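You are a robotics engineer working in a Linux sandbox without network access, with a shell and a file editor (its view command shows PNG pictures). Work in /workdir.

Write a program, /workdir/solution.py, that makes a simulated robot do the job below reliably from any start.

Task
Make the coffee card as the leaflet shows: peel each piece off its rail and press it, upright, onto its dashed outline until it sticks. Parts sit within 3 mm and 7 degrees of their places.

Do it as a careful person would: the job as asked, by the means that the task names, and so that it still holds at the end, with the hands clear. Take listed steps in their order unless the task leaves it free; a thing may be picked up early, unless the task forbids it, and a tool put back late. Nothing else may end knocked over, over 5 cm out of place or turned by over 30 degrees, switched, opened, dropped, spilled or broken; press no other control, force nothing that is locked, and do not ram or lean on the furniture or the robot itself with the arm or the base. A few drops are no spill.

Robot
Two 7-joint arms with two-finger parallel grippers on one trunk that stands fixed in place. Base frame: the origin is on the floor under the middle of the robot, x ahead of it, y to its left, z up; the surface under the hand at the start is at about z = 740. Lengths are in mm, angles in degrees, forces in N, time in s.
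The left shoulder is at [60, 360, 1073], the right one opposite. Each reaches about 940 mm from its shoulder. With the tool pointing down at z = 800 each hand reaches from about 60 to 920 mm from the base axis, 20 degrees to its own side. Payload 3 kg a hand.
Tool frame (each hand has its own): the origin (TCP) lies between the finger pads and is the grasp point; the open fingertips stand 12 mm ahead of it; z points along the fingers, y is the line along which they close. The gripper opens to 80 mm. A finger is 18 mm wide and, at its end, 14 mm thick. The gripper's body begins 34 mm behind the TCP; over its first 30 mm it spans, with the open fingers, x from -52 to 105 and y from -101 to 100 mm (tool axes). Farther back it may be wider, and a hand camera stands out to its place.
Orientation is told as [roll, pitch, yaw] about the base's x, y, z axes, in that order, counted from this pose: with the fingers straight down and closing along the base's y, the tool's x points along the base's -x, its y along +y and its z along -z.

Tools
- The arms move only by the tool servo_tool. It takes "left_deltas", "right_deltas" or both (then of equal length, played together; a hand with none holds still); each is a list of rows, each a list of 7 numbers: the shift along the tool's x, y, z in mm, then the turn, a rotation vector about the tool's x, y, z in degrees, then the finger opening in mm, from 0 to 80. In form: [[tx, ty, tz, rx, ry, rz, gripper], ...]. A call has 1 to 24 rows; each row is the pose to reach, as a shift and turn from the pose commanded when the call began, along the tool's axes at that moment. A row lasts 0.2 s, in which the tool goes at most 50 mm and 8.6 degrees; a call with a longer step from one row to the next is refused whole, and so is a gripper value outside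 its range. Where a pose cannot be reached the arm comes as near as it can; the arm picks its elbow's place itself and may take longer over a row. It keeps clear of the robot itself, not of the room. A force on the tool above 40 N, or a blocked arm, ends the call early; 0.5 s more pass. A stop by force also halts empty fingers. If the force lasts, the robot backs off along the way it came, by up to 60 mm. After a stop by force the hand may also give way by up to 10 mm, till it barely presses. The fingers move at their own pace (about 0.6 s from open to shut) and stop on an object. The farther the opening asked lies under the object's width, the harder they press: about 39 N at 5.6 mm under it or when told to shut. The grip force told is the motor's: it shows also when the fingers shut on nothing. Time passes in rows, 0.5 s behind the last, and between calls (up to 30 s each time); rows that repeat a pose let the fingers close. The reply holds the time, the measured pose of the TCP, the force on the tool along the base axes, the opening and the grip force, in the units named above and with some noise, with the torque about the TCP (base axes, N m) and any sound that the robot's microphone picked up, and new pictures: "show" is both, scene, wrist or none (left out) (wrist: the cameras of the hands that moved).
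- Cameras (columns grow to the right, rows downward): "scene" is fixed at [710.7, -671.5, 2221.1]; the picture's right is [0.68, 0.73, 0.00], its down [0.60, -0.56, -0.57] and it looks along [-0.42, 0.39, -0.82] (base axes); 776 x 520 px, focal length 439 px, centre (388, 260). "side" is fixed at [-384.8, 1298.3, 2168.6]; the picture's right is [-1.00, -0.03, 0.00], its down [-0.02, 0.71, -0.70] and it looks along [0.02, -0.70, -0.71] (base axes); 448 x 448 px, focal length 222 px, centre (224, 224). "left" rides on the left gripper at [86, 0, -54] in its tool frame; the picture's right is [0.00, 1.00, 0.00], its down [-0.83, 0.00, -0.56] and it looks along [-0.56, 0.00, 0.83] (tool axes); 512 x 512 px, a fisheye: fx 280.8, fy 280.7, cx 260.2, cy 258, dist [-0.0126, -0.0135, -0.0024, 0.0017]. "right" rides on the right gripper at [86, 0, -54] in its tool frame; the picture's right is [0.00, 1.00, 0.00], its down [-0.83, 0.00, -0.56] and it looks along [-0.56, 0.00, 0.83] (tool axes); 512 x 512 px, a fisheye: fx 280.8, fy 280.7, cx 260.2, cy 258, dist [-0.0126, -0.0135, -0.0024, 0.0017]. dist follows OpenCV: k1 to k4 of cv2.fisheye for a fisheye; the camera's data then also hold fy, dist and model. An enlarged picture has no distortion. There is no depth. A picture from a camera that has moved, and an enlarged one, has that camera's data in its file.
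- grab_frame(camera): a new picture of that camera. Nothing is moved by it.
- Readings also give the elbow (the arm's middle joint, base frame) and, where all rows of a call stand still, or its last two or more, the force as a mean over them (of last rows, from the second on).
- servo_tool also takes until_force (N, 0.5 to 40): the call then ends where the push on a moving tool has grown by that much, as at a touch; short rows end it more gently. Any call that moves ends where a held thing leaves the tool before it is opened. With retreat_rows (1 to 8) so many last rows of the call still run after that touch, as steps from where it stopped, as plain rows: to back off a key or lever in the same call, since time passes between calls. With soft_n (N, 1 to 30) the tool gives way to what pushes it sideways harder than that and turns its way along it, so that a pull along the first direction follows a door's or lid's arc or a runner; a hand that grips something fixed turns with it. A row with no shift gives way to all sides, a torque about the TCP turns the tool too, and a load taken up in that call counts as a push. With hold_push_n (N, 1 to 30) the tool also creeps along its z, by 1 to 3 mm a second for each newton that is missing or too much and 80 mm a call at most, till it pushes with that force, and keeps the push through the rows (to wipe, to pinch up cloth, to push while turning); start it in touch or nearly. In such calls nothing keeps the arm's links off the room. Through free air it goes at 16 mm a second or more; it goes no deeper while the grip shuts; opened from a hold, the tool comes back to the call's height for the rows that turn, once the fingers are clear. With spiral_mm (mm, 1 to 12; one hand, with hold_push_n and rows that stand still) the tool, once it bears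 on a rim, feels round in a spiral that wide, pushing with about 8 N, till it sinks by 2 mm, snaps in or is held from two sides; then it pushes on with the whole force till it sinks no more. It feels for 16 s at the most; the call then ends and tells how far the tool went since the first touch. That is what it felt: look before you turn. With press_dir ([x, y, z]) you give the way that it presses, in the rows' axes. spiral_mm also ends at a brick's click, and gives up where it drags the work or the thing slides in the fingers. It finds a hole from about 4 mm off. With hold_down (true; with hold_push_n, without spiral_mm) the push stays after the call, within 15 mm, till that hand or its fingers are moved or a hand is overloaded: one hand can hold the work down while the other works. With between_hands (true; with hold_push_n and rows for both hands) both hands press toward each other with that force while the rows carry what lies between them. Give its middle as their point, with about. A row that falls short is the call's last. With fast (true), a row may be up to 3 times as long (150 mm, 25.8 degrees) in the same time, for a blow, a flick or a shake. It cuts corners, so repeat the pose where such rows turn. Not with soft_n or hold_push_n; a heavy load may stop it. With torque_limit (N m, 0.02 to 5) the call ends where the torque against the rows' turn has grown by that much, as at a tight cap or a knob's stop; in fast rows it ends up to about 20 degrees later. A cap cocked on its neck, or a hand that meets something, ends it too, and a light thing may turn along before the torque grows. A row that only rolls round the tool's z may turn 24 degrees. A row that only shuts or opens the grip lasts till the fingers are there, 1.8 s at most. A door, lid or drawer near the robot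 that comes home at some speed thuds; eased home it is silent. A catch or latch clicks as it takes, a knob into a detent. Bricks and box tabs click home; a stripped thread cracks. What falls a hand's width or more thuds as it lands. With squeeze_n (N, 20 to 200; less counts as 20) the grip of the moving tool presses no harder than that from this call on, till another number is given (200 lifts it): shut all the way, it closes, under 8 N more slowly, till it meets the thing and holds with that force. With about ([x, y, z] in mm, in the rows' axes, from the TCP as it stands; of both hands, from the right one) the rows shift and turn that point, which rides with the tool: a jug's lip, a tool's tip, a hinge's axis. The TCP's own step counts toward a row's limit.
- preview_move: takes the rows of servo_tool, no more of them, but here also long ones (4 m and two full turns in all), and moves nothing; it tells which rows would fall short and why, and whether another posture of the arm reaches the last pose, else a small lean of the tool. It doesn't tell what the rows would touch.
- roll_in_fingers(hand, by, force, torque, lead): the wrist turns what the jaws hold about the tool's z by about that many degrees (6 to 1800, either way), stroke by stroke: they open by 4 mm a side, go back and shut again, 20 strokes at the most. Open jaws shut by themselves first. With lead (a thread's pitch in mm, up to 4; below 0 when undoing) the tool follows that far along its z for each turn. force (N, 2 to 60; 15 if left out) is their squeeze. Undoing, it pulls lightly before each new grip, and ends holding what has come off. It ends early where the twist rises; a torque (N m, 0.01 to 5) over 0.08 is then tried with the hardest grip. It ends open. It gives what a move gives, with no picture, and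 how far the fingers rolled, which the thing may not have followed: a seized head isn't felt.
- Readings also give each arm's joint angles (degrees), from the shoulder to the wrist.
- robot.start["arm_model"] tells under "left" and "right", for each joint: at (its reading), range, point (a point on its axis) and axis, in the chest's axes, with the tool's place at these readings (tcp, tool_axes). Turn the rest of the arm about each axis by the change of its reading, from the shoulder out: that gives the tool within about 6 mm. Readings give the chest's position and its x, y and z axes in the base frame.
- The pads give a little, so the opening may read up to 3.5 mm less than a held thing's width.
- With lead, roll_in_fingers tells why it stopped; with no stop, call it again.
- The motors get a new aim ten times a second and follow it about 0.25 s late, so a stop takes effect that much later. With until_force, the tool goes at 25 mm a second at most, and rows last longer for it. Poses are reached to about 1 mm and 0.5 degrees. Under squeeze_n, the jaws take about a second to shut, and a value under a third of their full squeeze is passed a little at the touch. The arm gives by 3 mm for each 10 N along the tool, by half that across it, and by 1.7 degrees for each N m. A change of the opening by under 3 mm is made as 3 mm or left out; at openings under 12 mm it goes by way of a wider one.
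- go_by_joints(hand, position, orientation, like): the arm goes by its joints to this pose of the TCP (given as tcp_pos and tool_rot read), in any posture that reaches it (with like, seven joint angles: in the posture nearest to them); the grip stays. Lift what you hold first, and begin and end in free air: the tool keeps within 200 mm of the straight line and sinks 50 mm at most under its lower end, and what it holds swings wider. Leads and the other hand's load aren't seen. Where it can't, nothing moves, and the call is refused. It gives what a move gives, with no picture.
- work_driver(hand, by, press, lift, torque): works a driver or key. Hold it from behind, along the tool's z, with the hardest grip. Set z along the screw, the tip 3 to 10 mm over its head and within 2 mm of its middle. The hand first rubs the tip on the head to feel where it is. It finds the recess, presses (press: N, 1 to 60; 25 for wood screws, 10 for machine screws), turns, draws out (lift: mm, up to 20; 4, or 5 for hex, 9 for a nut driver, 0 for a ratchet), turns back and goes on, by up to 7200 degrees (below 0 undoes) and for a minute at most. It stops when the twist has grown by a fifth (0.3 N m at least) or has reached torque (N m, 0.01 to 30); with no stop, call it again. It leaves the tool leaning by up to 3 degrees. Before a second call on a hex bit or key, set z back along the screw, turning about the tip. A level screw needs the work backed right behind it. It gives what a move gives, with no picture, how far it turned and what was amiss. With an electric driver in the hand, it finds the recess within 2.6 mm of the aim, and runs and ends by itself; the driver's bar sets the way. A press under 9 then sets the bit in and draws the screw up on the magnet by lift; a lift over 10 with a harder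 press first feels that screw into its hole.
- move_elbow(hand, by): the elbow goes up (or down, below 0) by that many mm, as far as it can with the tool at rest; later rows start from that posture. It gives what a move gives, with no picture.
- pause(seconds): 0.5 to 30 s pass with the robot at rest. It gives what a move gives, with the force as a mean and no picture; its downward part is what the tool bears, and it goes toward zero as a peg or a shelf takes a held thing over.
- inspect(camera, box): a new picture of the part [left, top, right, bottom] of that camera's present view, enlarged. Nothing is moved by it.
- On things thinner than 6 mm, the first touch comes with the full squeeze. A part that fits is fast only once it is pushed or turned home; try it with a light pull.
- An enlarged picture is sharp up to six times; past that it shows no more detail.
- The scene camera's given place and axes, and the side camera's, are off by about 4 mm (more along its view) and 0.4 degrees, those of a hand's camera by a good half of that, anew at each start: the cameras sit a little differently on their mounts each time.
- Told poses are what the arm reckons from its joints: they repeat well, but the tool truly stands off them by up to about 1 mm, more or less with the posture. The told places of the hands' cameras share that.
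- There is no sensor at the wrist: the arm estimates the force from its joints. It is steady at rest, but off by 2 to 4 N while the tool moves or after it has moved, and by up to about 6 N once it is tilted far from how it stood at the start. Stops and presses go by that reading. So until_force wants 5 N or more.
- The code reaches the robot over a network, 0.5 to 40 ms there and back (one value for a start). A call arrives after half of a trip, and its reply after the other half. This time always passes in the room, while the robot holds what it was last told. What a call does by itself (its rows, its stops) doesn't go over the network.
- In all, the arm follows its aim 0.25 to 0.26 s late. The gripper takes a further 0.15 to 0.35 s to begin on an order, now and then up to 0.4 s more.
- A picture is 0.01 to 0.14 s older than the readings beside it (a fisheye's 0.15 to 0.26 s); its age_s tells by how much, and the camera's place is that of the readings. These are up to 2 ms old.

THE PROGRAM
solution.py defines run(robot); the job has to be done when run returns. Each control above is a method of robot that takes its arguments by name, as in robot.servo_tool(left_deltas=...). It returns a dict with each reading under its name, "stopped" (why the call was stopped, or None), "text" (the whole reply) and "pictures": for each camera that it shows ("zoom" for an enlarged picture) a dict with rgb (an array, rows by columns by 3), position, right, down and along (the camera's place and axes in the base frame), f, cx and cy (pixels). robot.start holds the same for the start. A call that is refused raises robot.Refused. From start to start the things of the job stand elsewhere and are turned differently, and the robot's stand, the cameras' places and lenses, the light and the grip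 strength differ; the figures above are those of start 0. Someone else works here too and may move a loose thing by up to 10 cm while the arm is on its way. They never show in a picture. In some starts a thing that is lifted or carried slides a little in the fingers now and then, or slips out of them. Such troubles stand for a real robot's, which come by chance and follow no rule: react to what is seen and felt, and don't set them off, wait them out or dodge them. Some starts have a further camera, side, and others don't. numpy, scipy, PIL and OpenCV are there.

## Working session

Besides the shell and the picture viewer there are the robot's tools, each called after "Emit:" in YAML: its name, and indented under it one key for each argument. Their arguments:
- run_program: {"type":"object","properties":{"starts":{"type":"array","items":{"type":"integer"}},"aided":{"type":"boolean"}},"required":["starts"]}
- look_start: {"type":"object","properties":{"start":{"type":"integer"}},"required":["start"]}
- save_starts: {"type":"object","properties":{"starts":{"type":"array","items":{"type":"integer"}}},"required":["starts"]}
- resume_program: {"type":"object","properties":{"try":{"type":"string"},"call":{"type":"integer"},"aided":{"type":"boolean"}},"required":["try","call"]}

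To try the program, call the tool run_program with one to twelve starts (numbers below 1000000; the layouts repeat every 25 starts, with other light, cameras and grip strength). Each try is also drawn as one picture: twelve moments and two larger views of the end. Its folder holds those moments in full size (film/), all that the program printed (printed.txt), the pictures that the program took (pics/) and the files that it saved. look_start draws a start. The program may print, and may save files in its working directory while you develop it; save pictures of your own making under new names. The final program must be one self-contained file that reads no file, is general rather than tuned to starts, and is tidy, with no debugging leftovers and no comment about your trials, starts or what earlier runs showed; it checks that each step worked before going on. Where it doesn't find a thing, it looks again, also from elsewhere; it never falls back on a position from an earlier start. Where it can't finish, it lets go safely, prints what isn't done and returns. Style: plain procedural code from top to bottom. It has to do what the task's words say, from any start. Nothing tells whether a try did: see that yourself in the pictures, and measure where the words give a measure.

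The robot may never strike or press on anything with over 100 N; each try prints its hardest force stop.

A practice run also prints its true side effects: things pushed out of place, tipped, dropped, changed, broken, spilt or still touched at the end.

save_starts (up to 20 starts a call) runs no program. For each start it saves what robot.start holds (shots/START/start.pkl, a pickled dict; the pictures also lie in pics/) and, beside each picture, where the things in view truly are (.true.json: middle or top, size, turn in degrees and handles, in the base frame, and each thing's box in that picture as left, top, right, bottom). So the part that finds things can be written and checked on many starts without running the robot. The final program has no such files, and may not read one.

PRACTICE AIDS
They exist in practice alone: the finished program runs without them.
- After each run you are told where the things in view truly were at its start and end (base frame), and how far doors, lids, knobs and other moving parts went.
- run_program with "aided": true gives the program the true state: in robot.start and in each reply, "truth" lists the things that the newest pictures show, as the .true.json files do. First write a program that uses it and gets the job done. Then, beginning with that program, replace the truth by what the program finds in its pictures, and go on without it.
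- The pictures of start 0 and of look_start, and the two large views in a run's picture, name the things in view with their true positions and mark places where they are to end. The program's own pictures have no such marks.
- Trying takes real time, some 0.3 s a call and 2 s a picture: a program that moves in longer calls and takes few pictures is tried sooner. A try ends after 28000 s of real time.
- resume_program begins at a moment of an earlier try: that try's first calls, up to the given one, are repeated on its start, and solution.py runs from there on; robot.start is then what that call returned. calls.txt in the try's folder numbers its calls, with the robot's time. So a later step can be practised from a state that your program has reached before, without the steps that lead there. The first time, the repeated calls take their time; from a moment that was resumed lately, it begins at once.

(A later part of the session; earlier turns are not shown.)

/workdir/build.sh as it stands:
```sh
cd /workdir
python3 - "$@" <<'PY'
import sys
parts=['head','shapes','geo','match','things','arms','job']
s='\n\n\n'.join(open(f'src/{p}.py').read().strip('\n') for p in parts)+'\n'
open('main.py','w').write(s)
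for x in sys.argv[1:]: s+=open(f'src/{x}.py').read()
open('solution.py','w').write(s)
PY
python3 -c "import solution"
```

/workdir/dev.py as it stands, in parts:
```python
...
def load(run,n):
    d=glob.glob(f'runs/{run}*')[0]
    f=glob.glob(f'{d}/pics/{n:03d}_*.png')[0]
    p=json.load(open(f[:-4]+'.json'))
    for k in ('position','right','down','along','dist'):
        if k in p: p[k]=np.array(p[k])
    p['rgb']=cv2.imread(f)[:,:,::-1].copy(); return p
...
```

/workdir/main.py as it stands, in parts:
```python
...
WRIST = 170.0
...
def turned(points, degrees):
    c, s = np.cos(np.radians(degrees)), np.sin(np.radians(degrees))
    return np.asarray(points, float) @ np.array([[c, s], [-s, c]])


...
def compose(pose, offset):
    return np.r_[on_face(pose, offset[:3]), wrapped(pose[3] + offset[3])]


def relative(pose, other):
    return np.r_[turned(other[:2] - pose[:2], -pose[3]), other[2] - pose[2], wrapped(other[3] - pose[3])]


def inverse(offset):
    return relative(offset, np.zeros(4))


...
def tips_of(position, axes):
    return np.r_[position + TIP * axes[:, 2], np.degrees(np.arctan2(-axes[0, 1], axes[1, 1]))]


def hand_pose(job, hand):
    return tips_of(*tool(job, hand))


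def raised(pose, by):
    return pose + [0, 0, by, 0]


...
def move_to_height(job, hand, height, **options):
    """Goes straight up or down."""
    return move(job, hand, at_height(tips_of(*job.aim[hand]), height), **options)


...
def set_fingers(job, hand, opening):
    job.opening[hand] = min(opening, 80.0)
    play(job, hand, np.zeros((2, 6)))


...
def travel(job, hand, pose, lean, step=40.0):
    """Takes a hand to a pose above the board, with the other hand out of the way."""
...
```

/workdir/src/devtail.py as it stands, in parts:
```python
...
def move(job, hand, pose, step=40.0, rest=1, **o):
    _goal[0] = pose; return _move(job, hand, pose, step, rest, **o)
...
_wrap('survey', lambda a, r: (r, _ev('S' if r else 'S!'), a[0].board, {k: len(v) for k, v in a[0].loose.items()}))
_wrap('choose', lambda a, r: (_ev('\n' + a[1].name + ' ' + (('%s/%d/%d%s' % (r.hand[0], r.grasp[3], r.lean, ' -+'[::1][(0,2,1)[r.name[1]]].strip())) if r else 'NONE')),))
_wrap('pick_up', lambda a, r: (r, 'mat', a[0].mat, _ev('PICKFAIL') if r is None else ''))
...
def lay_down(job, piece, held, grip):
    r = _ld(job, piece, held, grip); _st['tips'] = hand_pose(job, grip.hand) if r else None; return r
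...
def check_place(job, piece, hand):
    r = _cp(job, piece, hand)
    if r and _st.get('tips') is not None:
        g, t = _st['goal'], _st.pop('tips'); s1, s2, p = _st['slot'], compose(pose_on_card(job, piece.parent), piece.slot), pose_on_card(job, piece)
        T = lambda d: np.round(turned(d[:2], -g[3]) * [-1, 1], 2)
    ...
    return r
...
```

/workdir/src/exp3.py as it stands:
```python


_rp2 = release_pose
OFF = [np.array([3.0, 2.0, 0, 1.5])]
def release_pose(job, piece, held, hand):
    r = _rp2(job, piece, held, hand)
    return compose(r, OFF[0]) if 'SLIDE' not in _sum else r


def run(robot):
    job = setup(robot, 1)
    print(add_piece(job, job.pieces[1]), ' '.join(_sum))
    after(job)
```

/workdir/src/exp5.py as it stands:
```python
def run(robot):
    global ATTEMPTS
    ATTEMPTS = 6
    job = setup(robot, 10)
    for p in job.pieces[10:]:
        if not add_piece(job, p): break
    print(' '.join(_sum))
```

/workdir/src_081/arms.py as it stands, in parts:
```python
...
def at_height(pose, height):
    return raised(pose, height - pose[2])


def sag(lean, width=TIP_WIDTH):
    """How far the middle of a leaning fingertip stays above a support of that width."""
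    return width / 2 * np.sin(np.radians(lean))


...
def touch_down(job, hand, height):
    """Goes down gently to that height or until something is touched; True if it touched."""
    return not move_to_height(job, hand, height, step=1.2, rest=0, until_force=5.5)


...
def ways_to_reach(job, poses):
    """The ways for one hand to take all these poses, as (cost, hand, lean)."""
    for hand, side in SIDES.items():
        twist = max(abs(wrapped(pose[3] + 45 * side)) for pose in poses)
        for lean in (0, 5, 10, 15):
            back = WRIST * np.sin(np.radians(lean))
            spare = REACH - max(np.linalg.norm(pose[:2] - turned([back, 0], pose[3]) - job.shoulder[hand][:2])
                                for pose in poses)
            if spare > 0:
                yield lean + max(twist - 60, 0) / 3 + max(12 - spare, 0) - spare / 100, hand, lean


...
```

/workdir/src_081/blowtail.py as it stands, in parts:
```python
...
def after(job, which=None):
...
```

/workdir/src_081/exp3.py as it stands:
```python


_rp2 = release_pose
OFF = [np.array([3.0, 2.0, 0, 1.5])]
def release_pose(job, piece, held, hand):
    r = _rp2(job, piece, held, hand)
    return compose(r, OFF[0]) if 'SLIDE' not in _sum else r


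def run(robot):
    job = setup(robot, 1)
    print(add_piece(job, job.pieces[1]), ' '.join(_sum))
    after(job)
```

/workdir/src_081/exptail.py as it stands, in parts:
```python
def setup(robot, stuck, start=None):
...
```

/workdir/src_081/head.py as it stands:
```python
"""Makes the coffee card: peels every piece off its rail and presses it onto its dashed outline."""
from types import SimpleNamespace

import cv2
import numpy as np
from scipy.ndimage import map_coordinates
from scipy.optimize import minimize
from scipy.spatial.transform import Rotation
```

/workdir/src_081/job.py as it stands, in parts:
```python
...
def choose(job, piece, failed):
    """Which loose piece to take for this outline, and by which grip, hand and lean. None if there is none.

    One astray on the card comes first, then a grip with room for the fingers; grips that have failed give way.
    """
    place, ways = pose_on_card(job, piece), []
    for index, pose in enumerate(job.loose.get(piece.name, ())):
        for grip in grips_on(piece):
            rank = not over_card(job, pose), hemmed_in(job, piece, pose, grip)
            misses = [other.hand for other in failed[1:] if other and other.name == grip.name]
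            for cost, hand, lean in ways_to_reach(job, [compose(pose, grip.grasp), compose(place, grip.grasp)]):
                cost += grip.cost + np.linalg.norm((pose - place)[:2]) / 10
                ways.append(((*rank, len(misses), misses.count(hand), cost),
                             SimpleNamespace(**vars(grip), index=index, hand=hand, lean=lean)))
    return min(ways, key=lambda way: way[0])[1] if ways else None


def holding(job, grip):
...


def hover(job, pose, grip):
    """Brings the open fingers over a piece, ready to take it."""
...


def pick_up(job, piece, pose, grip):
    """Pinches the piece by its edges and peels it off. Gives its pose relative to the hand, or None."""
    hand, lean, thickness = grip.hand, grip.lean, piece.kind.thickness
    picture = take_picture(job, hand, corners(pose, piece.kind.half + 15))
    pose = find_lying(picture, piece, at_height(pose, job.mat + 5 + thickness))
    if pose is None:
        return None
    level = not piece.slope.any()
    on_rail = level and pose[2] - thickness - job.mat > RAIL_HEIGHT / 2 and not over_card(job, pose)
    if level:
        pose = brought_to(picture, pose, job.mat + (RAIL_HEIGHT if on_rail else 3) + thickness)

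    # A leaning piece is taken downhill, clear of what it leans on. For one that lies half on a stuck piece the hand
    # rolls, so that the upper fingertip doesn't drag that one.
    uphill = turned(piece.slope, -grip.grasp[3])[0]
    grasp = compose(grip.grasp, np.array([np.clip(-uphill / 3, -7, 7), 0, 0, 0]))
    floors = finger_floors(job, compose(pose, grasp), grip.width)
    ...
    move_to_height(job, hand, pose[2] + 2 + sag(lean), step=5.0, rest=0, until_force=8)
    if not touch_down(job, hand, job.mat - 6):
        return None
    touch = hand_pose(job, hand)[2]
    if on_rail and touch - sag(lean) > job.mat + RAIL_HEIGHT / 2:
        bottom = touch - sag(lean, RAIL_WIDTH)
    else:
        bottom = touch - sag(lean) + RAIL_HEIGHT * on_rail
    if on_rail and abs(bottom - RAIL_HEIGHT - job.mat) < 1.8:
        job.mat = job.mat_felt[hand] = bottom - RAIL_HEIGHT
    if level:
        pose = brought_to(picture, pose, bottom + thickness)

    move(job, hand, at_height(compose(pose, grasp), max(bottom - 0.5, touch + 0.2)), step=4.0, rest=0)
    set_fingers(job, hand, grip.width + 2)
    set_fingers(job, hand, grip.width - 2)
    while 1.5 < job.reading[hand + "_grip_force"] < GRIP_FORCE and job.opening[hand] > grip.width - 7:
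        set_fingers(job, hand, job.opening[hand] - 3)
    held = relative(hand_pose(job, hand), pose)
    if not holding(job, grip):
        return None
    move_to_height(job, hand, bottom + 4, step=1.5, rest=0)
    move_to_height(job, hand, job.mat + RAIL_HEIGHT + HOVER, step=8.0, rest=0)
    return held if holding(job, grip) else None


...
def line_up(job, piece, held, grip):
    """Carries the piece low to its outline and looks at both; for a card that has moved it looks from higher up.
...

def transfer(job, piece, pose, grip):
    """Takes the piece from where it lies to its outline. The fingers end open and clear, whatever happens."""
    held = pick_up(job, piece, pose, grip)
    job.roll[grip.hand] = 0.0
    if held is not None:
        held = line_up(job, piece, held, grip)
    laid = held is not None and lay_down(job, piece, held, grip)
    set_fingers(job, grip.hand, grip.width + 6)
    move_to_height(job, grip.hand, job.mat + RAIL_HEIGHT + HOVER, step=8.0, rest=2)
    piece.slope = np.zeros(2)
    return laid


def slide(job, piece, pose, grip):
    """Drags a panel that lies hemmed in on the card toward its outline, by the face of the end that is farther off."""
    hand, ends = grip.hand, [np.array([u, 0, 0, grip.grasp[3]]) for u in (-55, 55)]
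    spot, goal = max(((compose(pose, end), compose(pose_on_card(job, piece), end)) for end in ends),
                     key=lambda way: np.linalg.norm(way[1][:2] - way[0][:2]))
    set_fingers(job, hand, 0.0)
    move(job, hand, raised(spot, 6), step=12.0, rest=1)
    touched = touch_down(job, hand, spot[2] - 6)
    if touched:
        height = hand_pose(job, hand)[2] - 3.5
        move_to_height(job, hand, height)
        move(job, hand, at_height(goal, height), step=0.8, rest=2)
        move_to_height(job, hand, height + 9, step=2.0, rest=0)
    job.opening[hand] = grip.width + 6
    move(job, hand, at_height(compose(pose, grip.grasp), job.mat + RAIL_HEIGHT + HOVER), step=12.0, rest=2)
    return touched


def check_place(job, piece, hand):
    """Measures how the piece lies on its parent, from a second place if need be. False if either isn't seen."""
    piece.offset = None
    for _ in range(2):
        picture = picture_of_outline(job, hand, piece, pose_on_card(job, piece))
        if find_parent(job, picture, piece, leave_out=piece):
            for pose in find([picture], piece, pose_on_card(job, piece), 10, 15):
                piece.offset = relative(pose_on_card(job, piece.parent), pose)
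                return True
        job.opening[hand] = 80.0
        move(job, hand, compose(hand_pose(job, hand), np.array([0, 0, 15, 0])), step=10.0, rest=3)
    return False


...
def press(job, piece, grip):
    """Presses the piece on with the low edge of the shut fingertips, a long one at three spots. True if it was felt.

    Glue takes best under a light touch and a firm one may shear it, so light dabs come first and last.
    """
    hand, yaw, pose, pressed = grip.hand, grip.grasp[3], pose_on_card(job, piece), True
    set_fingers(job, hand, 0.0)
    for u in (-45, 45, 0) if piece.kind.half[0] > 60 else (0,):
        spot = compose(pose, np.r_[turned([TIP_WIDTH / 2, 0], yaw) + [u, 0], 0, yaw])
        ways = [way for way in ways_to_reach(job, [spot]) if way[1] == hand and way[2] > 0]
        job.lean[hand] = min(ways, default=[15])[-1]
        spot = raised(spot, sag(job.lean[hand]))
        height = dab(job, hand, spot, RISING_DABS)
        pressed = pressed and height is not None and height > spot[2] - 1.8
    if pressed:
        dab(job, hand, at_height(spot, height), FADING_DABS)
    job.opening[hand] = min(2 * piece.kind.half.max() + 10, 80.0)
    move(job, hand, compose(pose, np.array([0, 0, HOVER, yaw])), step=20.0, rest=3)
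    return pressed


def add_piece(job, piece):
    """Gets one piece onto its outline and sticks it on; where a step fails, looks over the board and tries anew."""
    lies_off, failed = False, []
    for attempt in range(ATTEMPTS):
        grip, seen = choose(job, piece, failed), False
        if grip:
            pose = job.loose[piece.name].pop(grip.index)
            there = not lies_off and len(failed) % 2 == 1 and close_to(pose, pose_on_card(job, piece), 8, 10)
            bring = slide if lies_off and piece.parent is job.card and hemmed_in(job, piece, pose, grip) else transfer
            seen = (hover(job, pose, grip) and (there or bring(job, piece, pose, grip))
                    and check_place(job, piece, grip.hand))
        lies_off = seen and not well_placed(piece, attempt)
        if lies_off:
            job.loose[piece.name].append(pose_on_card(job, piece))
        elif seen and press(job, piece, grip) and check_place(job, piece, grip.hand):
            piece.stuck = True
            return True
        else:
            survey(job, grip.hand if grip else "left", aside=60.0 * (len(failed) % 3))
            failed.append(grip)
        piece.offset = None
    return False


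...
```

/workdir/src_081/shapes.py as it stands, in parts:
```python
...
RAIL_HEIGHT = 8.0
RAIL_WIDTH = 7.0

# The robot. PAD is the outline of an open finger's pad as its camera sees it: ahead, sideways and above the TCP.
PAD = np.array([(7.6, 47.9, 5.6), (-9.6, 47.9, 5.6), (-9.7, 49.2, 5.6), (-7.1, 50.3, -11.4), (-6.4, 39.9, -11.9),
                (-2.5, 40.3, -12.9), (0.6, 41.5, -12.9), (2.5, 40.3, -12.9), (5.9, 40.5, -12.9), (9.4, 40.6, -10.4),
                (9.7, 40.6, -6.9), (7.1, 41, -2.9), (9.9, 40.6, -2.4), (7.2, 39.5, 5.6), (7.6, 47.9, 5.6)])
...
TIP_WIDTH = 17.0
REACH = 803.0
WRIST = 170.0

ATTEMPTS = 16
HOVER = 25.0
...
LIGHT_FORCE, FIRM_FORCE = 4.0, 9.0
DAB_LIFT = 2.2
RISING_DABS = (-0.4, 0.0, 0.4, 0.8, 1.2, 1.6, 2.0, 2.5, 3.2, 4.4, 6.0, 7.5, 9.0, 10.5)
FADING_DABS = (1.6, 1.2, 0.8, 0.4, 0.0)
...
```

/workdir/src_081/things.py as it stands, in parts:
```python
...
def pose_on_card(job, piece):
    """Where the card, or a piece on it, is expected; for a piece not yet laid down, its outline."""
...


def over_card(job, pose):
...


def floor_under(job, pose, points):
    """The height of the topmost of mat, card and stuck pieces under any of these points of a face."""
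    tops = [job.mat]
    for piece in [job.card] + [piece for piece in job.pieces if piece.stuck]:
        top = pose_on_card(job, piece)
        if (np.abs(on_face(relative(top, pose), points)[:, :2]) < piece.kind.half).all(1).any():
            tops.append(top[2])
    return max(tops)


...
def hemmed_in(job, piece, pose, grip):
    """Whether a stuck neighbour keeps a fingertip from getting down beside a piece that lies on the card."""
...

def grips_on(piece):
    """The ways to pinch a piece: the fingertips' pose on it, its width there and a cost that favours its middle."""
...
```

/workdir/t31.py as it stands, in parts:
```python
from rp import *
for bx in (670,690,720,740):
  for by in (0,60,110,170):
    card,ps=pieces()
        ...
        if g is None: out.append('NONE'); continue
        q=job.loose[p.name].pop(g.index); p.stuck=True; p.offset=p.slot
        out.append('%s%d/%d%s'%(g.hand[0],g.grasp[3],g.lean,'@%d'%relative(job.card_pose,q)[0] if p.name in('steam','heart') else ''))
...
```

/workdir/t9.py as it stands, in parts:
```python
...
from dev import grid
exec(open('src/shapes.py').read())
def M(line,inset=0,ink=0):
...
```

```bash
cd /workdir; python3 - <<'E'
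import glob,json,collections
c=collections.defaultdict(list)
for s in range(25):
    for f in glob.glob(f'shots/{s}/pics/*scene.true.json')[:1]:
        j=json.load(open(f)); j=j if isinstance(j,list) else j.get('things',j)
        for t in j:
            if 'board' in str(t.get('name',t.get('what',''))): c[tuple(round(x) for x in t['middle'][:2])].append(s)
print(dict(c))
E
cat > src/exp6.py <<'E'


def run(robot):
    job = setup(robot, 10)
    for hand, ang, yaw, lean in (('right', 25, 0, 10), ('right', 25, 90, 15), ('right', 25, 0, 0), ('left', -26, 0, 5)):
        out = []
        for d in (790, 798, 802, 805, 808, 811, 814, 818):
            xy = job.shoulder[hand][:2] + turned([d, 0], ang) + turned([WRIST * np.sin(np.radians(lean)), 0], yaw)
            g = np.r_[xy, 770, yaw]
            if d == 790: travel(job, hand, raised(g, 15), lean)
            move(job, hand, g, step=4., rest=3)
            e = hand_pose(job, hand) - g
            out.append('%d:%s %s' % (d, np.round(e, 1).tolist(), job.reading[hand + '_tool_rot'][1]) + ('!' if job.reading['stopped'] else ''))
        print(hand, yaw, lean, job.shoulder[hand], *out, job.reading[hand + '_joint angles'])
E
sh build.sh devtail setup exp6
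```

```text
Traceback (most recent call last):
  File "<stdin>", line 7, in <module>
KeyError: 'middle'
```

Emit:
resume_program:
  try: "082_start32"
  call: 739

```text
start 32: the program ran to its end; ended at 993 s after 59 calls; force stops 0; side effects: none; picture: runs/085_start32/film.png
truly, at the start (base frame, mm): tan ribbed panel middle [730.0, 385.0, 760.0], turned -90.0 degrees; white lower panel middle [635.0, 385.0, 760.0], turned -90.0 degrees; red cup cutout middle [645.0, -65.0, 761.0], turned -90.0 degrees; steam cutout middle [730.0, -65.0, 761.0], turned -90.0 degrees; teal cup cutout middle [645.0, -120.0, 761.0], turned -90.0 degrees; steam cutout middle [730.0, -120.0, 761.0], turned -90.0 degrees; yellow cup cutout middle [645.0, -10.0, 761.0], turned -90.0 degrees; steam cutout middle [730.0, -10.0, 761.0], turned -90.0 degrees; oval coffee label middle [820.0, 430.0, 761.0], turned -90.0 degrees; pink greeting banner middle [820.0, 340.0, 761.0], turned -90.0 degrees; large brown card middle [730.0, 160.0, 751.0], turned -90.0 degrees; green project board middle [730.0, 160.0, 749.0], turned -90.0 degrees
truly, at the end (base frame, mm): tan ribbed panel middle [759.0, 162.0, 753.0], turned -90.0 degrees; white lower panel middle [698.0, 161.0, 753.0], turned -90.0 degrees; red cup cutout middle [704.0, 228.0, 755.0], turned -90.0 degrees; steam cutout middle [750.0, 135.0, 755.0], turned -89.0 degrees; small heart cutout middle [810.0, -64.0, 761.0], turned -90.0 degrees; teal cup cutout middle [704.0, 132.0, 755.0], turned -90.0 degrees; steam cutout middle [750.0, 97.0, 755.0], turned -91.0 degrees; small heart cutout middle [810.0, -119.0, 761.0], turned -90.0 degrees; yellow cup cutout middle [704.0, 96.0, 755.0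], turned -90.0 degrees; steam cutout middle [749.0, 228.0, 755.0], turned -89.0 degrees; small heart cutout middle [810.0, -9.0, 761.0], turned -90.0 degrees; oval coffee label middle [704.0, 179.0, 755.0], turned -91.0 degrees; pink greeting banner middle [771.0, 180.0, 755.0], turned -90.0 degrees; large brown card middle [729.0, 161.0, 751.0], turned -90.0 degrees; green project board middle [729.0, 161.0, 749.0], turned -90.0 degrees; coffee card leaflet middle [1008.0, 125.0, 873.0], turned -91.0 degrees
right 0 10 [  60. -360. 1073.] 790:[-0.4, 0.5, -0.6, 0.0] -10.1 798:[-0.6, -0.1, 0.2, 0.0] -10.1 802:[-0.1, -0.4, 0.1, 0.0] -10.1 805:[0.1, -0.4, 0.3, 0.0] -10.1 808:[-0.6, -0.4, -0.2, 0.0] -10.0 811:[-3.3, -1.6, -0.1, 0.0] -10.0 814:[-6.0, -2.9, -0.2, 0.0] -10.0 818:[-9.7, -4.5, -0.6, 0.0] -10.0 [25.4, 81.7, -1.5, 29.9, -3.1, 59.3, 26.7]
right 90 15 [  60. -360. 1073.] 790:[-0.1, -0.1, 0.7, 0.0] -14.8 798:[-0.7, 0.1, 0.4, 0.0] -14.7 802:[-0.4, -0.3, 0.4, 0.0] -14.8 805:[-0.0, -0.4, 0.3, 0.0] -14.7 808:[-1.9, -0.8, 0.5, -0.0] -14.8 811:[-4.5, -2.1, 0.5, -0.0] -14.8 814:[-7.3, -3.3, 0.5, -0.0] -14.8 818:[-10.9, -5.0, 0.5, -0.0] -14.8 [19.0, 84.1, 21.4, 27.3, -8.5, 63.6, -66.4]
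right 0 0 [  60. -360. 1073.] 790:[-0.0, -0.1, -0.1, -0.2] 0.1 798:[0.0, -0.5, -0.2, -0.2] 0.1 802:[0.0, -0.2, 0.6, -0.2] 0.1 805:[-2.3, -1.1, 0.3, -0.2] 0.0 808:[-5.0, -2.4, 0.4, -0.2] 0.0 811:[-7.7, -3.6, 0.4, -0.2] 0.0 814:[-10.4, -4.9, 0.4, -0.2] 0.0 818:[-13.8, -6.2, 0.5, -0.2] -0.1 [25.8, 80.1, -2.4, 30.3, 2.7, 69.4, 24.6]
left 0 5 [  60.  360. 1073.] 790:[-0.6, -1.0, 0.5, -0.2] -4.9 798:[-1.0, -0.5, -0.2, -0.2] -4.9 802:[-0.1, -0.5, 0.1, -0.2] -4.9 805:[0.0, 0.0, 0.2, -0.2] -4.9 808:[-1.4, 1.8, 0.7, -0.2] -5.1 811:[-4.1, 3.1, 0.6, -0.2] -5.1 814:[-6.3, 3.3, 0.7, -0.2] -5.3 818:[-9.9, 5.2, 0.6, -0.2] -5.3 [26.0, 81.7, -0.3, 28.5, -1.9, 64.8, 26.5]
```

```bash
cd /workdir; python3 - <<'E'
import re
def sub(f,a,b):
    s=open(f).read(); assert s.count(a)==1,(f,a,s.count(a)); open(f,'w').write(s.replace(a,b))
sub('src/shapes.py','REACH = 803.0\nWRIST = 170.0\n','REACH = 798.0\nWRIST = 200.0\n')
sub('src/shapes.py','RAIL_WIDTH = 7.0\n','RAIL_WIDTH = 7.0\n# From the middle of the card: how far to each side the rails begin, and a free place on the mat in front of it.\nRAILS_FROM = 135.0\nHALFWAY = np.array([50.0, -105.0, 0.0, 0.0])\n')
sub('src/arms.py','''    """The ways for one hand to take all these poses, as (cost, hand, lean)."""''','''    """The ways for one hand to take all these poses, as (cost, hand, lean). Leaning reaches farther but grips worse."""''')
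sub('src/arms.py','for lean in (0, 5, 10, 15):','for lean in range(16):')
sub('src/arms.py','yield lean + max(twist - 60, 0) / 3 + max(12 - spare, 0) - spare / 100, hand, lean','yield lean ** 2 / 5 + max(twist - 60, 0) / 3 + max(8 - spare, 0) - spare / 100, hand, lean')
sub('src/things.py','''def floor_under(''','''def by_the_rails(job, pose):
    return abs(relative(job.card_pose, pose)[0]) > RAILS_FROM


def floor_under(''')
sub('src/job.py','''    One astray on the card comes first, then a grip with room for the fingers; grips that have failed give way.
    """
    place, ways = pose_on_card(job, piece), []
    for index, pose in enumerate(job.loose.get(piece.name, ())):
        for grip in grips_on(piece):
            rank = not over_card(job, pose), hemmed_in(job, piece, pose, grip)
            misses = [other.hand for other in failed[1:] if other and other.name == grip.name]
            for cost, hand, lean in ways_to_reach(job, [compose(pose, grip.grasp), compose(place, grip.grasp)]):
                cost += grip.cost + np.linalg.norm((pose - place)[:2]) / 10
                ways.append(((*rank, len(misses), misses.count(hand), cost),
                             SimpleNamespace(**vars(grip), index=index, hand=hand, lean=lean)))
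''','''    One astray on the card comes first, then a grip with room for the fingers; grips that have failed give way.
    Where no hand reaches both rail and outline with ease, the piece goes only halfway, for the other hand to take.
    """
    place, ways = pose_on_card(job, piece), []
    for index, pose in enumerate(job.loose.get(piece.name, ())):
        for grip, halfway in product(grips_on(piece), {False, by_the_rails(job, pose)}):
            rank = not over_card(job, pose), hemmed_in(job, piece, pose, grip)
            misses = [other.hand for other in failed[1:] if other and other.name == grip.name]
            goal = compose(job.card_pose, HALFWAY) if halfway else place
            for cost, hand, lean in ways_to_reach(job, [compose(pose, grip.grasp), compose(goal, grip.grasp)]):
                cost += grip.cost + 8 * halfway + np.linalg.norm((pose - place)[:2]) / 10
                ways.append(((*rank, len(misses), misses.count(hand), cost),
                             SimpleNamespace(**vars(grip), index=index, hand=hand, lean=lean, halfway=halfway)))
''')
sub('src/head.py','from types import','from itertools import product\nfrom types import')
sub('src/job.py','> RAIL_HEIGHT / 2 and not over_card(job, pose)','> RAIL_HEIGHT / 2 and by_the_rails(job, pose)')
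sub('src/job.py','if on_rail and abs(bottom - RAIL_HEIGHT - job.mat) < 1.8:','if on_rail and lean < 5 and abs(bottom - RAIL_HEIGHT - job.mat) < 1.8:')
sub('src/job.py','''def transfer(job, piece, pose, grip):
    """Takes the piece from where it lies to its outline. The fingers end open and clear, whatever happens."""
    held = pick_up(job, piece, pose, grip)
    job.roll[grip.hand] = 0.0
    if held is not None:
        held = line_up(job, piece, held, grip)
    laid = held is not None and lay_down(job, piece, held, grip)
''','''def lay_halfway(job, piece, held, grip):
    """Sets the piece on the mat where both hands reach it. False if it slipped out on the way."""
    above = compose(compose(job.card_pose, HALFWAY), inverse(held))
    travel(job, grip.hand, at_height(above, job.mat + RAIL_HEIGHT + HOVER), grip.lean, step=25.0)
    touch_down(job, grip.hand, job.mat + sag(grip.lean) + 0.5)
    if holding(job, grip):
        job.loose[piece.name].append(compose(hand_pose(job, grip.hand), held))
    return holding(job, grip)


def transfer(job, piece, pose, grip):
    """Takes the piece from where it lies to its goal. The fingers end open and clear, whatever happens."""
    held = pick_up(job, piece, pose, grip)
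    job.roll[grip.hand] = 0.0
    if held is not None and not grip.halfway:
        held = line_up(job, piece, held, grip)
    laid = held is not None and (lay_halfway if grip.halfway else lay_down)(job, piece, held, grip)
''')
sub('src/job.py','''            seen = (hover(job, pose, grip) and (there or bring(job, piece, pose, grip))
                    and check_place(job, piece, grip.hand))
''','''            brought = hover(job, pose, grip) and (there or bring(job, piece, pose, grip))
            if brought and grip.halfway:
                continue
            seen = brought and check_place(job, piece, grip.hand)
''')
sub('src/job.py','if way[1] == hand and way[2] > 0]','if way[1] == hand and way[2] >= 5]')
sub('src/devtail.py',"' -+'[::1][(0,2,1)[r.name[1]]].strip())) if r else 'NONE')),))","' -+'[::1][(0,2,1)[r.name[1]]].strip() + '>' * r.halfway)) if r else 'NONE')),))")
sub('t31.py',"        q=job.loose[p.name].pop(g.index); p.stuck=True","        if g.halfway:\n            q=job.loose[p.name].pop(g.index); out.append('[%s%d/%d@%d]'%(g.hand[0],g.grasp[3],g.lean,relative(job.card_pose,q)[0])); job.loose[p.name].append(compose(job.card_pose,HALFWAY)); g=choose(job,p,[])\n        q=job.loose[p.name].pop(g.index); p.stuck=True")
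sub('t31.py','for bx in (670,690,720,740):\n  for by in (0,60,110,170):','for bx in (680,728,732):\n  for by in (10,60,110,160):')
E
sh build.sh; time python3 t31.py | head -12 | cut -c1-200; python3 - <<'E'
import glob,json,collections
f=glob.glob('/workdir/shots/0/pics/*scene.true.json')[0]
j=json.load(open(f)); print(str(j)[:400])
E
```

```text
680 10 l0/0 l0/0 r-180/0 r-180/0 r-180/0 l0/0 l0/0 r90/0@170 r90/0@225 r90/0@280 r-180/0@170 r-180/0@225 r-180/0@280
680 60 l0/0 l0/0 r-180/0 r-180/0 r-180/0 l0/0 l0/0 l90/0@170 r90/0@225 r90/0@280 r-180/0@170 r-180/0@225 r-180/0@280
680 110 l0/0 l0/0 l0/0 l0/0 l0/0 l0/0 l0/0 l90/0@170 r90/0@225 r90/0@280 r-180/5@170 r-180/0@225 r-180/0@280
680 160 l0/0 l0/0 l0/0 l0/0 l0/0 l0/0 l0/0 l90/0@170 l90/0@225 l90/0@280 l0/1@170 r-180/0@225 r-180/0@280
728 10 l0/0 l0/0 r-180/0 r-180/0 r-180/0 l0/0 l0/0 [r90/0@170] l90/0@50 r90/0@225 r90/0@280 r-180/0@170 r-180/0@225 r-180/0@280
728 60 l0/0 l0/0 r-180/0 r-180/0 [r-180/0@280] l0/0 l0/0 l0/0 [r90/0@170] l90/0@50 r90/2@225 r90/0@280 [r-180/0@170] l0/0@50 r-180/0@225 r-180/0@280
728 110 l0/0 l0/0 l0/0 l0/0 l0/0 l0/0 l0/0 l90/0@170 [r90/0@225] l90/0@50 r90/4@280 [r-180/0@225] l0/0@50 r90/5@170 r-180/0@280
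728 160 l0/0 l0/0 l0/0 l0/0 l0/0 l0/0 l0/0 l90/0@170 l90/1@225 [r90/0@280] l90/0@49 [r-180/0@280] l0/0@49 r90/7@225 r90/9@170
732 10 l0/0 l0/0 r-180/0 r-180/0 r-180/0 l0/0 l0/0 [r90/0@170] l90/0@50 r90/0@225 r90/0@280 r-180/0@170 r-180/0@225 r-180/0@280
732 60 l0/0 l0/0 r-180/0 r-180/0 [r-180/0@280] l0/0 l0/0 l0/0 [r90/0@170] l90/0@50 r90/3@225 r90/0@280 [r-180/2@170] l0/0@50 r-180/0@225 r-180/0@280
732 110 l0/0 l0/0 l0/0 l0/0 l0/1 l0/0 l0/0 l90/1@170 [r90/0@225] l90/0@50 r90/5@280 [r-180/1@225] l0/0@50 r-180/0@280 r90/6@170
732 160 l0/0 l0/0 l0/0 l0/0 l0/0 l0/0 l0/0 l90/0@170 l90/2@225 [r90/0@280] l90/0@49 [r-180/0@280] l0/0@49 r90/7@225 r90/11@170
{'time_s': 0.0, 'things': [{'name': 'tan ribbed panel', 'centre': [680.0, 285.0, 760.0], 'size': [168.0, 56.0, 2.0], 'yaw': -90.0, 'tilt': 0, 'foot_top_z': [759.0, 761.0], 'box': [553, 316, 592, 355]}, {'name': 'white lower panel', 'centre': [585.0, 285.0, 760.0], 'size': [168.0, 56.0, 2.0], 'yaw': -90.0, 'tilt': 0, 'foot_top_z': [759.0, 761.0], 'box': [532, 300, 570, 337]}, {'name': 'red cup cuto
real	0m6.704s
user	0m6.372s
sys	0m0.066s
```

```bash
cd /workdir; python3 - <<'E'
import glob,json,collections
c=collections.defaultdict(list)
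for s in range(25):
    for f in glob.glob(f'shots/{s}/pics/*scene.true.json')[:1]:
        for t in json.load(open(f))['things']:
            if 'project board' in t['name']: c[tuple(round(x) for x in t['centre'][:2])].append(s)
print(dict(c))
E
sh build.sh devtail setup exp5
```

```text
{(680, 60): [0, 2, 5, 6, 8, 13, 20, 21], (680, 160): [1, 24], (730, 10): [3, 23], (730, 60): [4, 12, 14, 15], (730, 160): [7], (680, 110): [9, 10, 16, 17, 18], (680, 10): [11, 19, 22]}
```

Emit:
resume_program:
  try: "082_start32"
  call: 739

```text
start 32: the program crashed; ended at 920 s after 18 calls; force stops 0; side effects: none; picture: runs/086_start32/film.png
truly, at the start (base frame, mm): tan ribbed panel middle [730.0, 385.0, 760.0], turned -90.0 degrees; white lower panel middle [635.0, 385.0, 760.0], turned -90.0 degrees; red cup cutout middle [645.0, -65.0, 761.0], turned -90.0 degrees; steam cutout middle [730.0, -65.0, 761.0], turned -90.0 degrees; teal cup cutout middle [645.0, -120.0, 761.0], turned -90.0 degrees; steam cutout middle [730.0, -120.0, 761.0], turned -90.0 degrees; yellow cup cutout middle [645.0, -10.0, 761.0], turned -90.0 degrees; steam cutout middle [730.0, -10.0, 761.0], turned -90.0 degrees; oval coffee label middle [820.0, 430.0, 761.0], turned -90.0 degrees; pink greeting banner middle [820.0, 340.0, 761.0], turned -90.0 degrees; large brown card middle [730.0, 160.0, 751.0], turned -90.0 degrees; green project board middle [730.0, 160.0, 749.0], turned -90.0 degrees
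truly, at the end (base frame, mm): tan ribbed panel middle [759.0, 162.0, 753.0], turned -90.0 degrees; white lower panel middle [698.0, 161.0, 753.0], turned -90.0 degrees; red cup cutout middle [704.0, 228.0, 755.0], turned -90.0 degrees; steam cutout middle [750.0, 135.0, 755.0], turned -89.0 degrees; small heart cutout middle [810.0, -64.0, 761.0], turned -90.0 degrees; teal cup cutout middle [704.0, 132.0, 755.0], turned -90.0 degrees; steam cutout middle [750.0, 97.0, 755.0], turned -91.0 degrees; small heart cutout middle [810.0, -119.0, 761.0], turned -90.0 degrees; yellow cup cutout middle [704.0, 96.0, 755.0], turned -90.0 degrees; steam cutout middle [749.0, 228.0, 755.0], turned -89.0 degrees; small heart cutout middle [810.0, -9.0, 761.0], turned -90.0 degrees; oval coffee label middle [704.0, 179.0, 755.0], turned -91.0 degrees; pink greeting banner middle [771.0, 180.0, 755.0], turned -90.0 degrees; large brown card middle [729.0, 161.0, 751.0], turned -90.0 degrees; green project board middle [729.0, 161.0, 749.0], turned -90.0 degrees; coffee card leaflet middle [1008.0, 125.0, 873.0], turned -91.0 degrees
Traceback (most recent call last):
  File "solution.py", line 1155, in run
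    if not add_piece(job, p): break
           ~~~~~~~~~^^^^^^^^
  File "solution.py", line 952, in add_piece
    grip, seen = choose(job, piece, failed), False
                 ~~~~~~^^^^^^^^^^^^^^^^^^^^
  File "solution.py", line 1086, in g
    _J[0] = a[0]; L(' ', name, '...'); r = f(*a, **k); L(' ', name, '=>', *show(a, r)); return r
                                                                           ~~~~^^^^^^
  File "solution.py", line 1092, in <lambda>
    _wrap('choose', lambda a, r: (_ev('\n' + a[1].name + ' ' + (('%s/%d/%d%s' % (r.hand[0], r.grasp[3], r.lean, ' -+'[::1][(0,2,1)[r.name[1]]].strip() + '>' * r.halfway)) if r else 'NONE')),))
                                                                                                                                                         ~~~~^~~~~~~~~~~
TypeError: can't multiply sequence by non-int of type 'numpy.bool'
```

```bash
cd /workdir; sed -i "s/'>' \* r.halfway/'>' * int(r.halfway)/" src/devtail.py; sh build.sh devtail setup exp5
```

```text
(no output)
```

Emit:
resume_program:
  try: "082_start32"
  call: 739

```text
start 32: the program ran to its end; ended at 1233 s after 264 calls; force stops 0; side effects: none; picture: runs/087_start32/film.png
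truly, at the start (base frame, mm): tan ribbed panel middle [730.0, 385.0, 760.0], turned -90.0 degrees; white lower panel middle [635.0, 385.0, 760.0], turned -90.0 degrees; red cup cutout middle [645.0, -65.0, 761.0], turned -90.0 degrees; steam cutout middle [730.0, -65.0, 761.0], turned -90.0 degrees; teal cup cutout middle [645.0, -120.0, 761.0], turned -90.0 degrees; steam cutout middle [730.0, -120.0, 761.0], turned -90.0 degrees; yellow cup cutout middle [645.0, -10.0, 761.0], turned -90.0 degrees; steam cutout middle [730.0, -10.0, 761.0], turned -90.0 degrees; oval coffee label middle [820.0, 430.0, 761.0], turned -90.0 degrees; pink greeting banner middle [820.0, 340.0, 761.0], turned -90.0 degrees; large brown card middle [730.0, 160.0, 751.0], turned -90.0 degrees; green project board middle [730.0, 160.0, 749.0], turned -90.0 degrees
truly, at the end (base frame, mm): tan ribbed panel middle [760.0, 161.0, 753.0], turned -90.0 degrees; white lower panel middle [699.0, 160.0, 753.0], turned -90.0 degrees; red cup cutout middle [704.0, 227.0, 755.0], turned -90.0 degrees; steam cutout middle [751.0, 134.0, 755.0], turned -89.0 degrees; small heart cutout middle [704.0, 134.0, 758.0], turned -89.0 degrees; teal cup cutout middle [704.0, 131.0, 755.0], turned -90.0 degrees; steam cutout middle [750.0, 97.0, 755.0], turned -90.0 degrees; small heart cutout middle [704.0, 229.0, 758.0], turned -91.0 degrees; yellow cup cutout middle [704.0, 96.0, 755.0], turned -90.0 degrees; steam cutout middle [750.0, 227.0, 755.0], turned -89.0 degrees; small heart cutout middle [704.0, 97.0, 758.0], turned -89.0 degrees; oval coffee label middle [705.0, 178.0, 755.0], turned -91.0 degrees; pink greeting banner middle [771.0, 180.0, 755.0], turned -90.0 degrees; large brown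 card middle [729.0, 160.0, 751.0], turned -90.0 degrees; green project board middle [729.0, 161.0, 749.0], turned -90.0 degrees; coffee card leaflet middle [1008.0, 125.0, 873.0], turned -91.0 degrees
S 
heart r/-180/0> S 
heart l/0/0 -0.1,0.1,-6.5 
heart l/0/0 -0.6,0.1,-1.0 P -0.6,0.1,-0.7 
heart r/90/5> 
heart l/0/0 -1.0,-0.2,0.9 P -0.9,-0.2,1.0 
heart r/90/10 0.0,-0.1,0.5 P 0.0,-0.1,0.6
```

```bash
cd /workdir; cat > lg.sh <<'E'
# lg.sh RUN PATTERN NTH LINES : the log from the nth line matching the pattern on, with repeated fits dropped
f=$(ls -d runs/$1*|head -1)/log.txt; n=$(grep -n "$2" $f | sed -n "$3p" | cut -d: -f1)
sed -n "$n,\$p" $f | awk '/fit .* pic/{k=$4 $5 $6; if(k==last){held=$0; next}; last=k} {if(held!=""){print held; held=""}; print}' | cut -c1-175 | head -$4
E
sh lg.sh 087 "^heart" 1 62; sh lg.sh 087 "^heart r/90/10" 1 16
```

```text
heart r/-180/0>
 926.0          l 12 [461.7, 480.9, 1000.4, -0.2] err [1.7, 0.9, -0.6, -0.2] F [0.9, 0.6, 0.1] gap 80.1 0.0  
 930.0          r 17 [811.1, -119.1, 784.2, 90.2] err [-0.2, 0.2, 0.2, -0.0] F [-0.2, 0.1, -1.1] gap 17.7 0.1  
 930.0   pick_up ...
 930.0     fit heart pic 9 [0.8] [810.49, -119.51, 762.72, -89.74] dz 3.72 guess [811.23, -119.32, 759.0, -89.76] t 0.1
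 931.0          r 2 [810.3, -118.3, 772.1, 90.3] err [-0.2, 0.5, 0.1, 0.0] F [2.0, 1.8, -2.8] gap 17.7 0.1  
 932.0          r 2 [810.3, -118.5, 764.4, 90.3] err [-0.2, 0.2, 0.4, 0.0] F [2.0, 1.1, 0.5] gap 17.7 0.0  
 935.3          r 16 [810.7, -118.5, 751.1, 90.3] err [0.3, 0.1, 6.1, 0.0] F [-1.6, -0.4, -0.8] gap 17.7 0.1 stopped in row 14 (right hand): TOUCH 
 936.2          r 2 [810.3, -118.5, 758.1, 90.2] err [-0.2, 0.4, -0.5, -0.1] F [-1.5, -1.1, -3.5] gap 17.7 0.0  
 937.6          r 2 [810.2, -118.4, 758.2, 90.2] err [-0.3, 0.5, -0.4, -0.1] F [-1.7, -1.0, -3.4] gap 13.8 0.1  
 939.0          r 2 [810.2, -118.4, 758.2, 90.2] err [-0.3, 0.5, -0.4, -0.1] F [-1.8, -1.1, -3.2] gap 11.2 16.9  
 940.3          r 4 [810.6, -118.5, 762.9, 90.2] err [0.1, 0.3, -0.2, -0.1] F [-1.4, -0.4, -2.7] gap 11.2 16.9  
 941.5          r 3 [810.0, -118.6, 784.0, 90.2] err [-0.5, 0.1, -0.1, -0.1] F [-0.3, 0.2, -2.4] gap 11.2 16.8  
 941.5   pick_up => [-0.48, -0.27, 3.9, -179.94] mat 751.1 
 943.9          r 15 [662.3, 62.6, 783.7, 90.2] err [38.6, -47.7, -0.4, -0.1] F [0.9, -0.1, -3.0] gap 10.1 0.1 stopped in row 10 (right hand): the held thing left the tool 
 949.2          r 24 [662.3, 62.3, 753.9, 90.2] err [-0.0, -0.3, 2.3, -0.0] F [0.7, -1.4, 1.5] gap 9.9 0.1  
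 951.0          r 2 [662.3, 62.3, 753.9, 90.2] err [-0.0, -0.3, 2.3, -0.0] F [2.4, -0.2, -2.9] gap 18.2 0.1  
 952.7          r 6 [662.1, 62.6, 783.3, 90.2] err [-0.2, 0.1, -0.8, -0.0] F [0.6, 0.0, -3.4] gap 18.2 0.0  
 952.7   survey ...
 955.0          r 15 [692.1, 127.5, 970.0, 29.4] err [-16.2, -31.9, -91.1, 29.4] F [1.1, -0.8, -1.3] gap 18.2 0.0  
 955.8          r 7 [691.3, 127.6, 972.1, 28.6] err [-17.0, -31.7, -89.0, 28.6] F [0.2, -0.6, -2.2] gap 18.2 0.2  
 956.5          r 7 [690.5, 127.4, 975.1, 27.7] err [-17.8, -31.9, -86.0, 27.7] F [1.6, -1.5, -2.9] gap 18.2 0.0  
 956.5     fit card pic 16 [0.79, 0.45] [729.39, 159.93, 751.6, -89.76] dz -0.5 guess [729.3, 158.18, 752.1, -90.0] t 1.2
 956.5     fit heart pic 16 [0.96, 0.83, 0.82, 0.76, 0.74, 0.68, 0.46, 0.3, 0.26] [687.35, 14.33, 758.91, -89.04] dz -3.19 guess [729.3, 158.18, 762.1, -90.0] t 1.9
 956.5   survey => True S [729.3, 158.18, 751.1, -90.0] {'heart': 3}
 956.5   choose ...
 956.5   choose => 
heart l/0/0
 964.9          r 18 [461.1, -480.4, 1000.7, 0.3] err [1.1, -0.4, -0.4, 0.3] F [1.0, -0.1, -2.5] gap 18.2 0.0  
 969.0          l 18 [684.9, 14.3, 783.9, -89.2] err [-1.7, -0.8, -0.2, -0.2] F [-1.0, -0.6, 0.4] gap 17.7 0.1  
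 969.0   pick_up ...
 969.0     fit heart pic 17 [0.95] [687.14, 15.23, 754.54, -88.09] dz -4.46 guess [686.54, 15.14, 759.0, -89.04] t 0.1
 970.1          l 2 [685.9, 16.0, 767.0, -88.3] err [-1.2, -1.4, 0.0, -0.2] F [0.5, 0.4, 0.7] gap 17.7 0.0  
 971.0          l 2 [686.1, 16.0, 759.4, -88.3] err [-0.7, -1.0, 0.4, -0.2] F [0.2, 0.4, 1.0] gap 17.7 0.0  
 973.7          l 12 [686.4, 15.8, 751.1, -88.3] err [-0.2, -1.0, 6.1, -0.2] F [0.0, -0.1, 0.9] gap 17.7 0.1 stopped in row 11 (left hand): TOUCH 
 974.4          l 1 [686.7, 15.3, 750.9, -88.3] err [-0.5, 0.5, -0.4, -0.2] F [0.3, 0.4, 0.8] gap 17.7 0.2  
 975.3          l 2 [686.6, 15.3, 750.9, -88.3] err [-0.6, 0.5, -0.4, -0.2] F [0.4, -0.2, 0.1] gap 13.8 0.0  
 976.7          l 2 [686.6, 15.3, 750.9, -88.3] err [-0.6, 0.5, -0.4, -0.2] F [0.5, -0.1, 0.0] gap 10.9 15.2  
 977.8          l 3 [686.8, 15.2, 754.7, -88.3] err [-0.3, 0.2, -0.4, -0.2] F [0.0, -0.2, -0.2] gap 10.9 14.8  
 979.2          l 4 [686.8, 15.3, 783.3, -88.3] err [-0.2, 0.3, -0.7, -0.2] F [0.8, -0.5, 0.1] gap 11.2 14.9  
 979.2   pick_up => [0.51, 0.58, 3.2, 0.21] mat 751.0 
 979.2   line_up ...
 982.1          l 12 [703.3, 226.7, 782.7, -90.0] err [0.4, -0.4, 0.1, -0.0] F [0.1, -0.8, 0.9] gap 11.2 15.4  
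 982.1     fit heart pic 18 [0.36] [702.64, 225.64, 785.9, -85.09] dz 0.0 guess [703.85, 226.19, 785.9, -89.79] t 0.0
 982.1     fit heart pic 18 [0.33, 0.32, 0.18] [702.89, 230.08, 785.9, -96.66] dz 0.0 guess [703.85, 226.19, 785.9, -89.79] t 0.1
 982.1     held heart pic 18 shift [0.56, -1.22, 0.0, 4.71] now [1.06, -0.64, 3.2, 4.91]
 982.1     fit red cup pic 18 [0.74] [702.92, 228.09, 757.0, -89.48] dz 0.0 guess [703.92, 224.8, 757.0, -89.76] t 0.1
 982.1     fit red cup pic 18 [0.76, 0.23, 0.19] [702.92, 228.09, 757.0, -89.5] dz 0.0 guess [703.92, 224.8, 757.0, -89.76] t 0.2
 982.1   line_up => [1.06, -0.64, 3.2, 4.91] 
 982.1   lay_down ...
 983.5          l 2 [703.3, 230.5, 771.0, -94.7] err [0.2, -0.4, -0.6, -0.3] F [0.5, -1.0, 1.2] gap 11.2 15.3  
 985.1          l 5 [703.5, 230.7, 761.1, -94.7] err [0.4, -0.2, 0.0, -0.3] F [1.1, -0.6, 0.7] gap 11.2 15.8  
 985.1     fit heart pic 19 [0.39] [703.23, 230.28, 764.3, -90.58] dz 0.0 guess [702.75, 229.7, 764.3, -89.79] t 0.0
 985.1     fit heart pic 19 [0.42, 0.23, 0.17] [703.23, 230.26, 764.3, -90.55] dz 0.0 guess [702.75, 229.7, 764.3, -89.79] t 0.1
 985.1     held heart pic 19 shift [-0.62, 0.43, 0.0, -0.79] now [0.45, -0.22, 3.2, 4.12]
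 986.4          l 3 [703.8, 230.6, 757.6, -94.7] err [0.7, -0.3, 0.0, -0.3] F [1.6, -0.8, 0.9] gap 11.2 15.7  
 986.4   lay_down => True 
 987.7          l 2 [703.7, 230.6, 757.4, -94.7] err [0.6, -0.3, -0.2, -0.3] F [1.6, -0.8, 0.9] gap 18.2 0.1  
 989.4          l 6 [703.7, 230.6, 783.5, -94.7] err [0.4, -0.2, -0.5, -0.3] F [-0.3, -0.3, -0.4] gap 18.2 0.0  
 989.4   check_place ...
 989.4     fit red cup pic 20 [0.72] [702.82, 228.57, 757.0, -89.46] dz 0.0 guess [702.92, 228.09, 757.0, -89.48] t 0.1
 989.4     fit red cup pic 20 [0.74, 0.25, 0.2] [702.83, 228.57, 757.0, -89.48] dz 0.0 guess [702.92, 228.09, 757.0, -89.48] t 0.2
heart r/90/10
1161.3          l 13 [458.6, 479.7, 1000.6, 0.2] err [-1.4, -0.3, -0.4, 0.2] F [0.1, -1.1, 1.0] gap 22.9 0.1  
1165.7          r 19 [810.6, -9.9, 783.5, 2.5] err [0.1, -0.0, -0.5, 0.1] F [-1.4, -0.9, -2.5] gap 19.0 0.1  
1165.7   pick_up ...
1165.7     fit heart pic 32 [0.78] [808.18, -8.91, 763.34, -90.42] dz 4.24 guess [810.55, -9.81, 759.1, -87.64] t 0.1
1166.7          r 1 [809.8, -8.9, 771.6, -0.2] err [0.0, -0.1, -0.5, 0.2] F [-0.5, -0.3, -2.7] gap 19.0 0.1  
1167.6          r 2 [810.3, -9.0, 766.0, -0.2] err [0.5, -0.1, 0.4, 0.2] F [0.3, 0.2, -1.5] gap 19.0 0.1  
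1169.8          r 18 [810.1, -9.1, 759.6, -0.2] err [0.2, -0.2, 14.5, 0.2] F [0.2, -1.8, -1.9] gap 19.0 0.1 stopped in row 8 (right hand): TOUCH 
1170.5          r 1 [810.1, -9.0, 759.6, -0.2] err [0.1, -0.2, -0.2, 0.2] F [0.2, -1.9, -2.0] gap 19.0 0.1  
1171.9          r 2 [810.1, -9.0, 759.6, -0.2] err [0.1, -0.2, -0.2, 0.2] F [0.3, -1.5, -2.3] gap 15.1 0.0  
1173.3          r 2 [810.1, -9.0, 759.6, -0.2] err [0.1, -0.2, -0.2, 0.2] F [0.2, -1.4, -1.9] gap 12.0 20.0  
1174.5          r 3 [810.2, -9.1, 762.7, -0.2] err [0.2, -0.2, -0.3, 0.2] F [0.0, 0.2, -1.7] gap 12.0 19.9  
1175.6          r 3 [810.0, -9.2, 783.9, -0.2] err [-0.1, -0.3, -0.2, 0.2] F [1.0, -0.6, -3.0] gap 12.0 19.9  
1175.6   pick_up => [-0.15, 0.16, 2.39, -90.19] mat 751.1 
1175.6   line_up ...
1178.1          r 10 [703.3, 97.9, 784.1, 0.3] err [0.1, -0.2, -0.1, -0.0] F [0.3, -1.1, 0.3] gap 12.0 20.2  
```

```bash
cd /workdir; python3 - <<'E'
def sub(f,a,b):
    s=open(f).read(); assert s.count(a)==1,(f,a,s.count(a)); open(f,'w').write(s.replace(a,b))
sub('src/job.py','''    touch_down(job, grip.hand, job.mat + sag(grip.lean) + 0.5)
    if holding(job, grip):
        job.loose[piece.name].append(compose(hand_pose(job, grip.hand), held))
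    return holding(job, grip)
''','''    if not holding(job, grip):
        return False
    touch_down(job, grip.hand, job.mat + sag(grip.lean) + 0.5)
    job.loose[piece.name].append(compose(hand_pose(job, grip.hand), held))
    return True
''')
s=open('src/job.py').read()
a=s.index('def slide('); b=s.index('def check_place(')
s=s[:a]+'''def slide(job, piece, pose, grip):
    """Drags a panel that lies hemmed in on the card to its outline, with both fingertips pressed on its face."""
    hand, goal = grip.hand, compose(pose_on_card(job, piece), grip.grasp)
    set_fingers(job, hand, grip.width - 36)
    move(job, hand, raised(compose(pose, grip.grasp), 6), step=12.0, rest=2)
    touched = touch_down(job, hand, pose[2] - 6)
    if touched:
        height = hand_pose(job, hand)[2]
        for _ in range(4):
            aim = tips_of(*job.aim[hand]) + goal - hand_pose(job, hand)
            move_to_height(job, hand, height - SLIDE_DEPTH)
            move(job, hand, at_height(aim, height - SLIDE_DEPTH), step=0.8, rest=2)
        move(job, hand, raised(hand_pose(job, hand), 6), step=2.0, rest=0)
    job.opening[hand] = grip.width + 6
    move_to_height(job, hand, job.mat + RAIL_HEIGHT + HOVER, step=8.0, rest=2)
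    return touched


'''+s[b:]
open('src/job.py','w').write(s)
sub('src/shapes.py','DAB_LIFT = 2.2\n','SLIDE_DEPTH = 7.0\nDAB_LIFT = 2.2\n')
sub('src/exp3.py','    job = setup(robot, 1)\n','    global ATTEMPTS\n    ATTEMPTS = 6\n    job = setup(robot, 1)\n')
sub('src/exp3.py','    after(job)\n','')
E
sh build.sh devtail setup exp3
```

```text
(no output)
```

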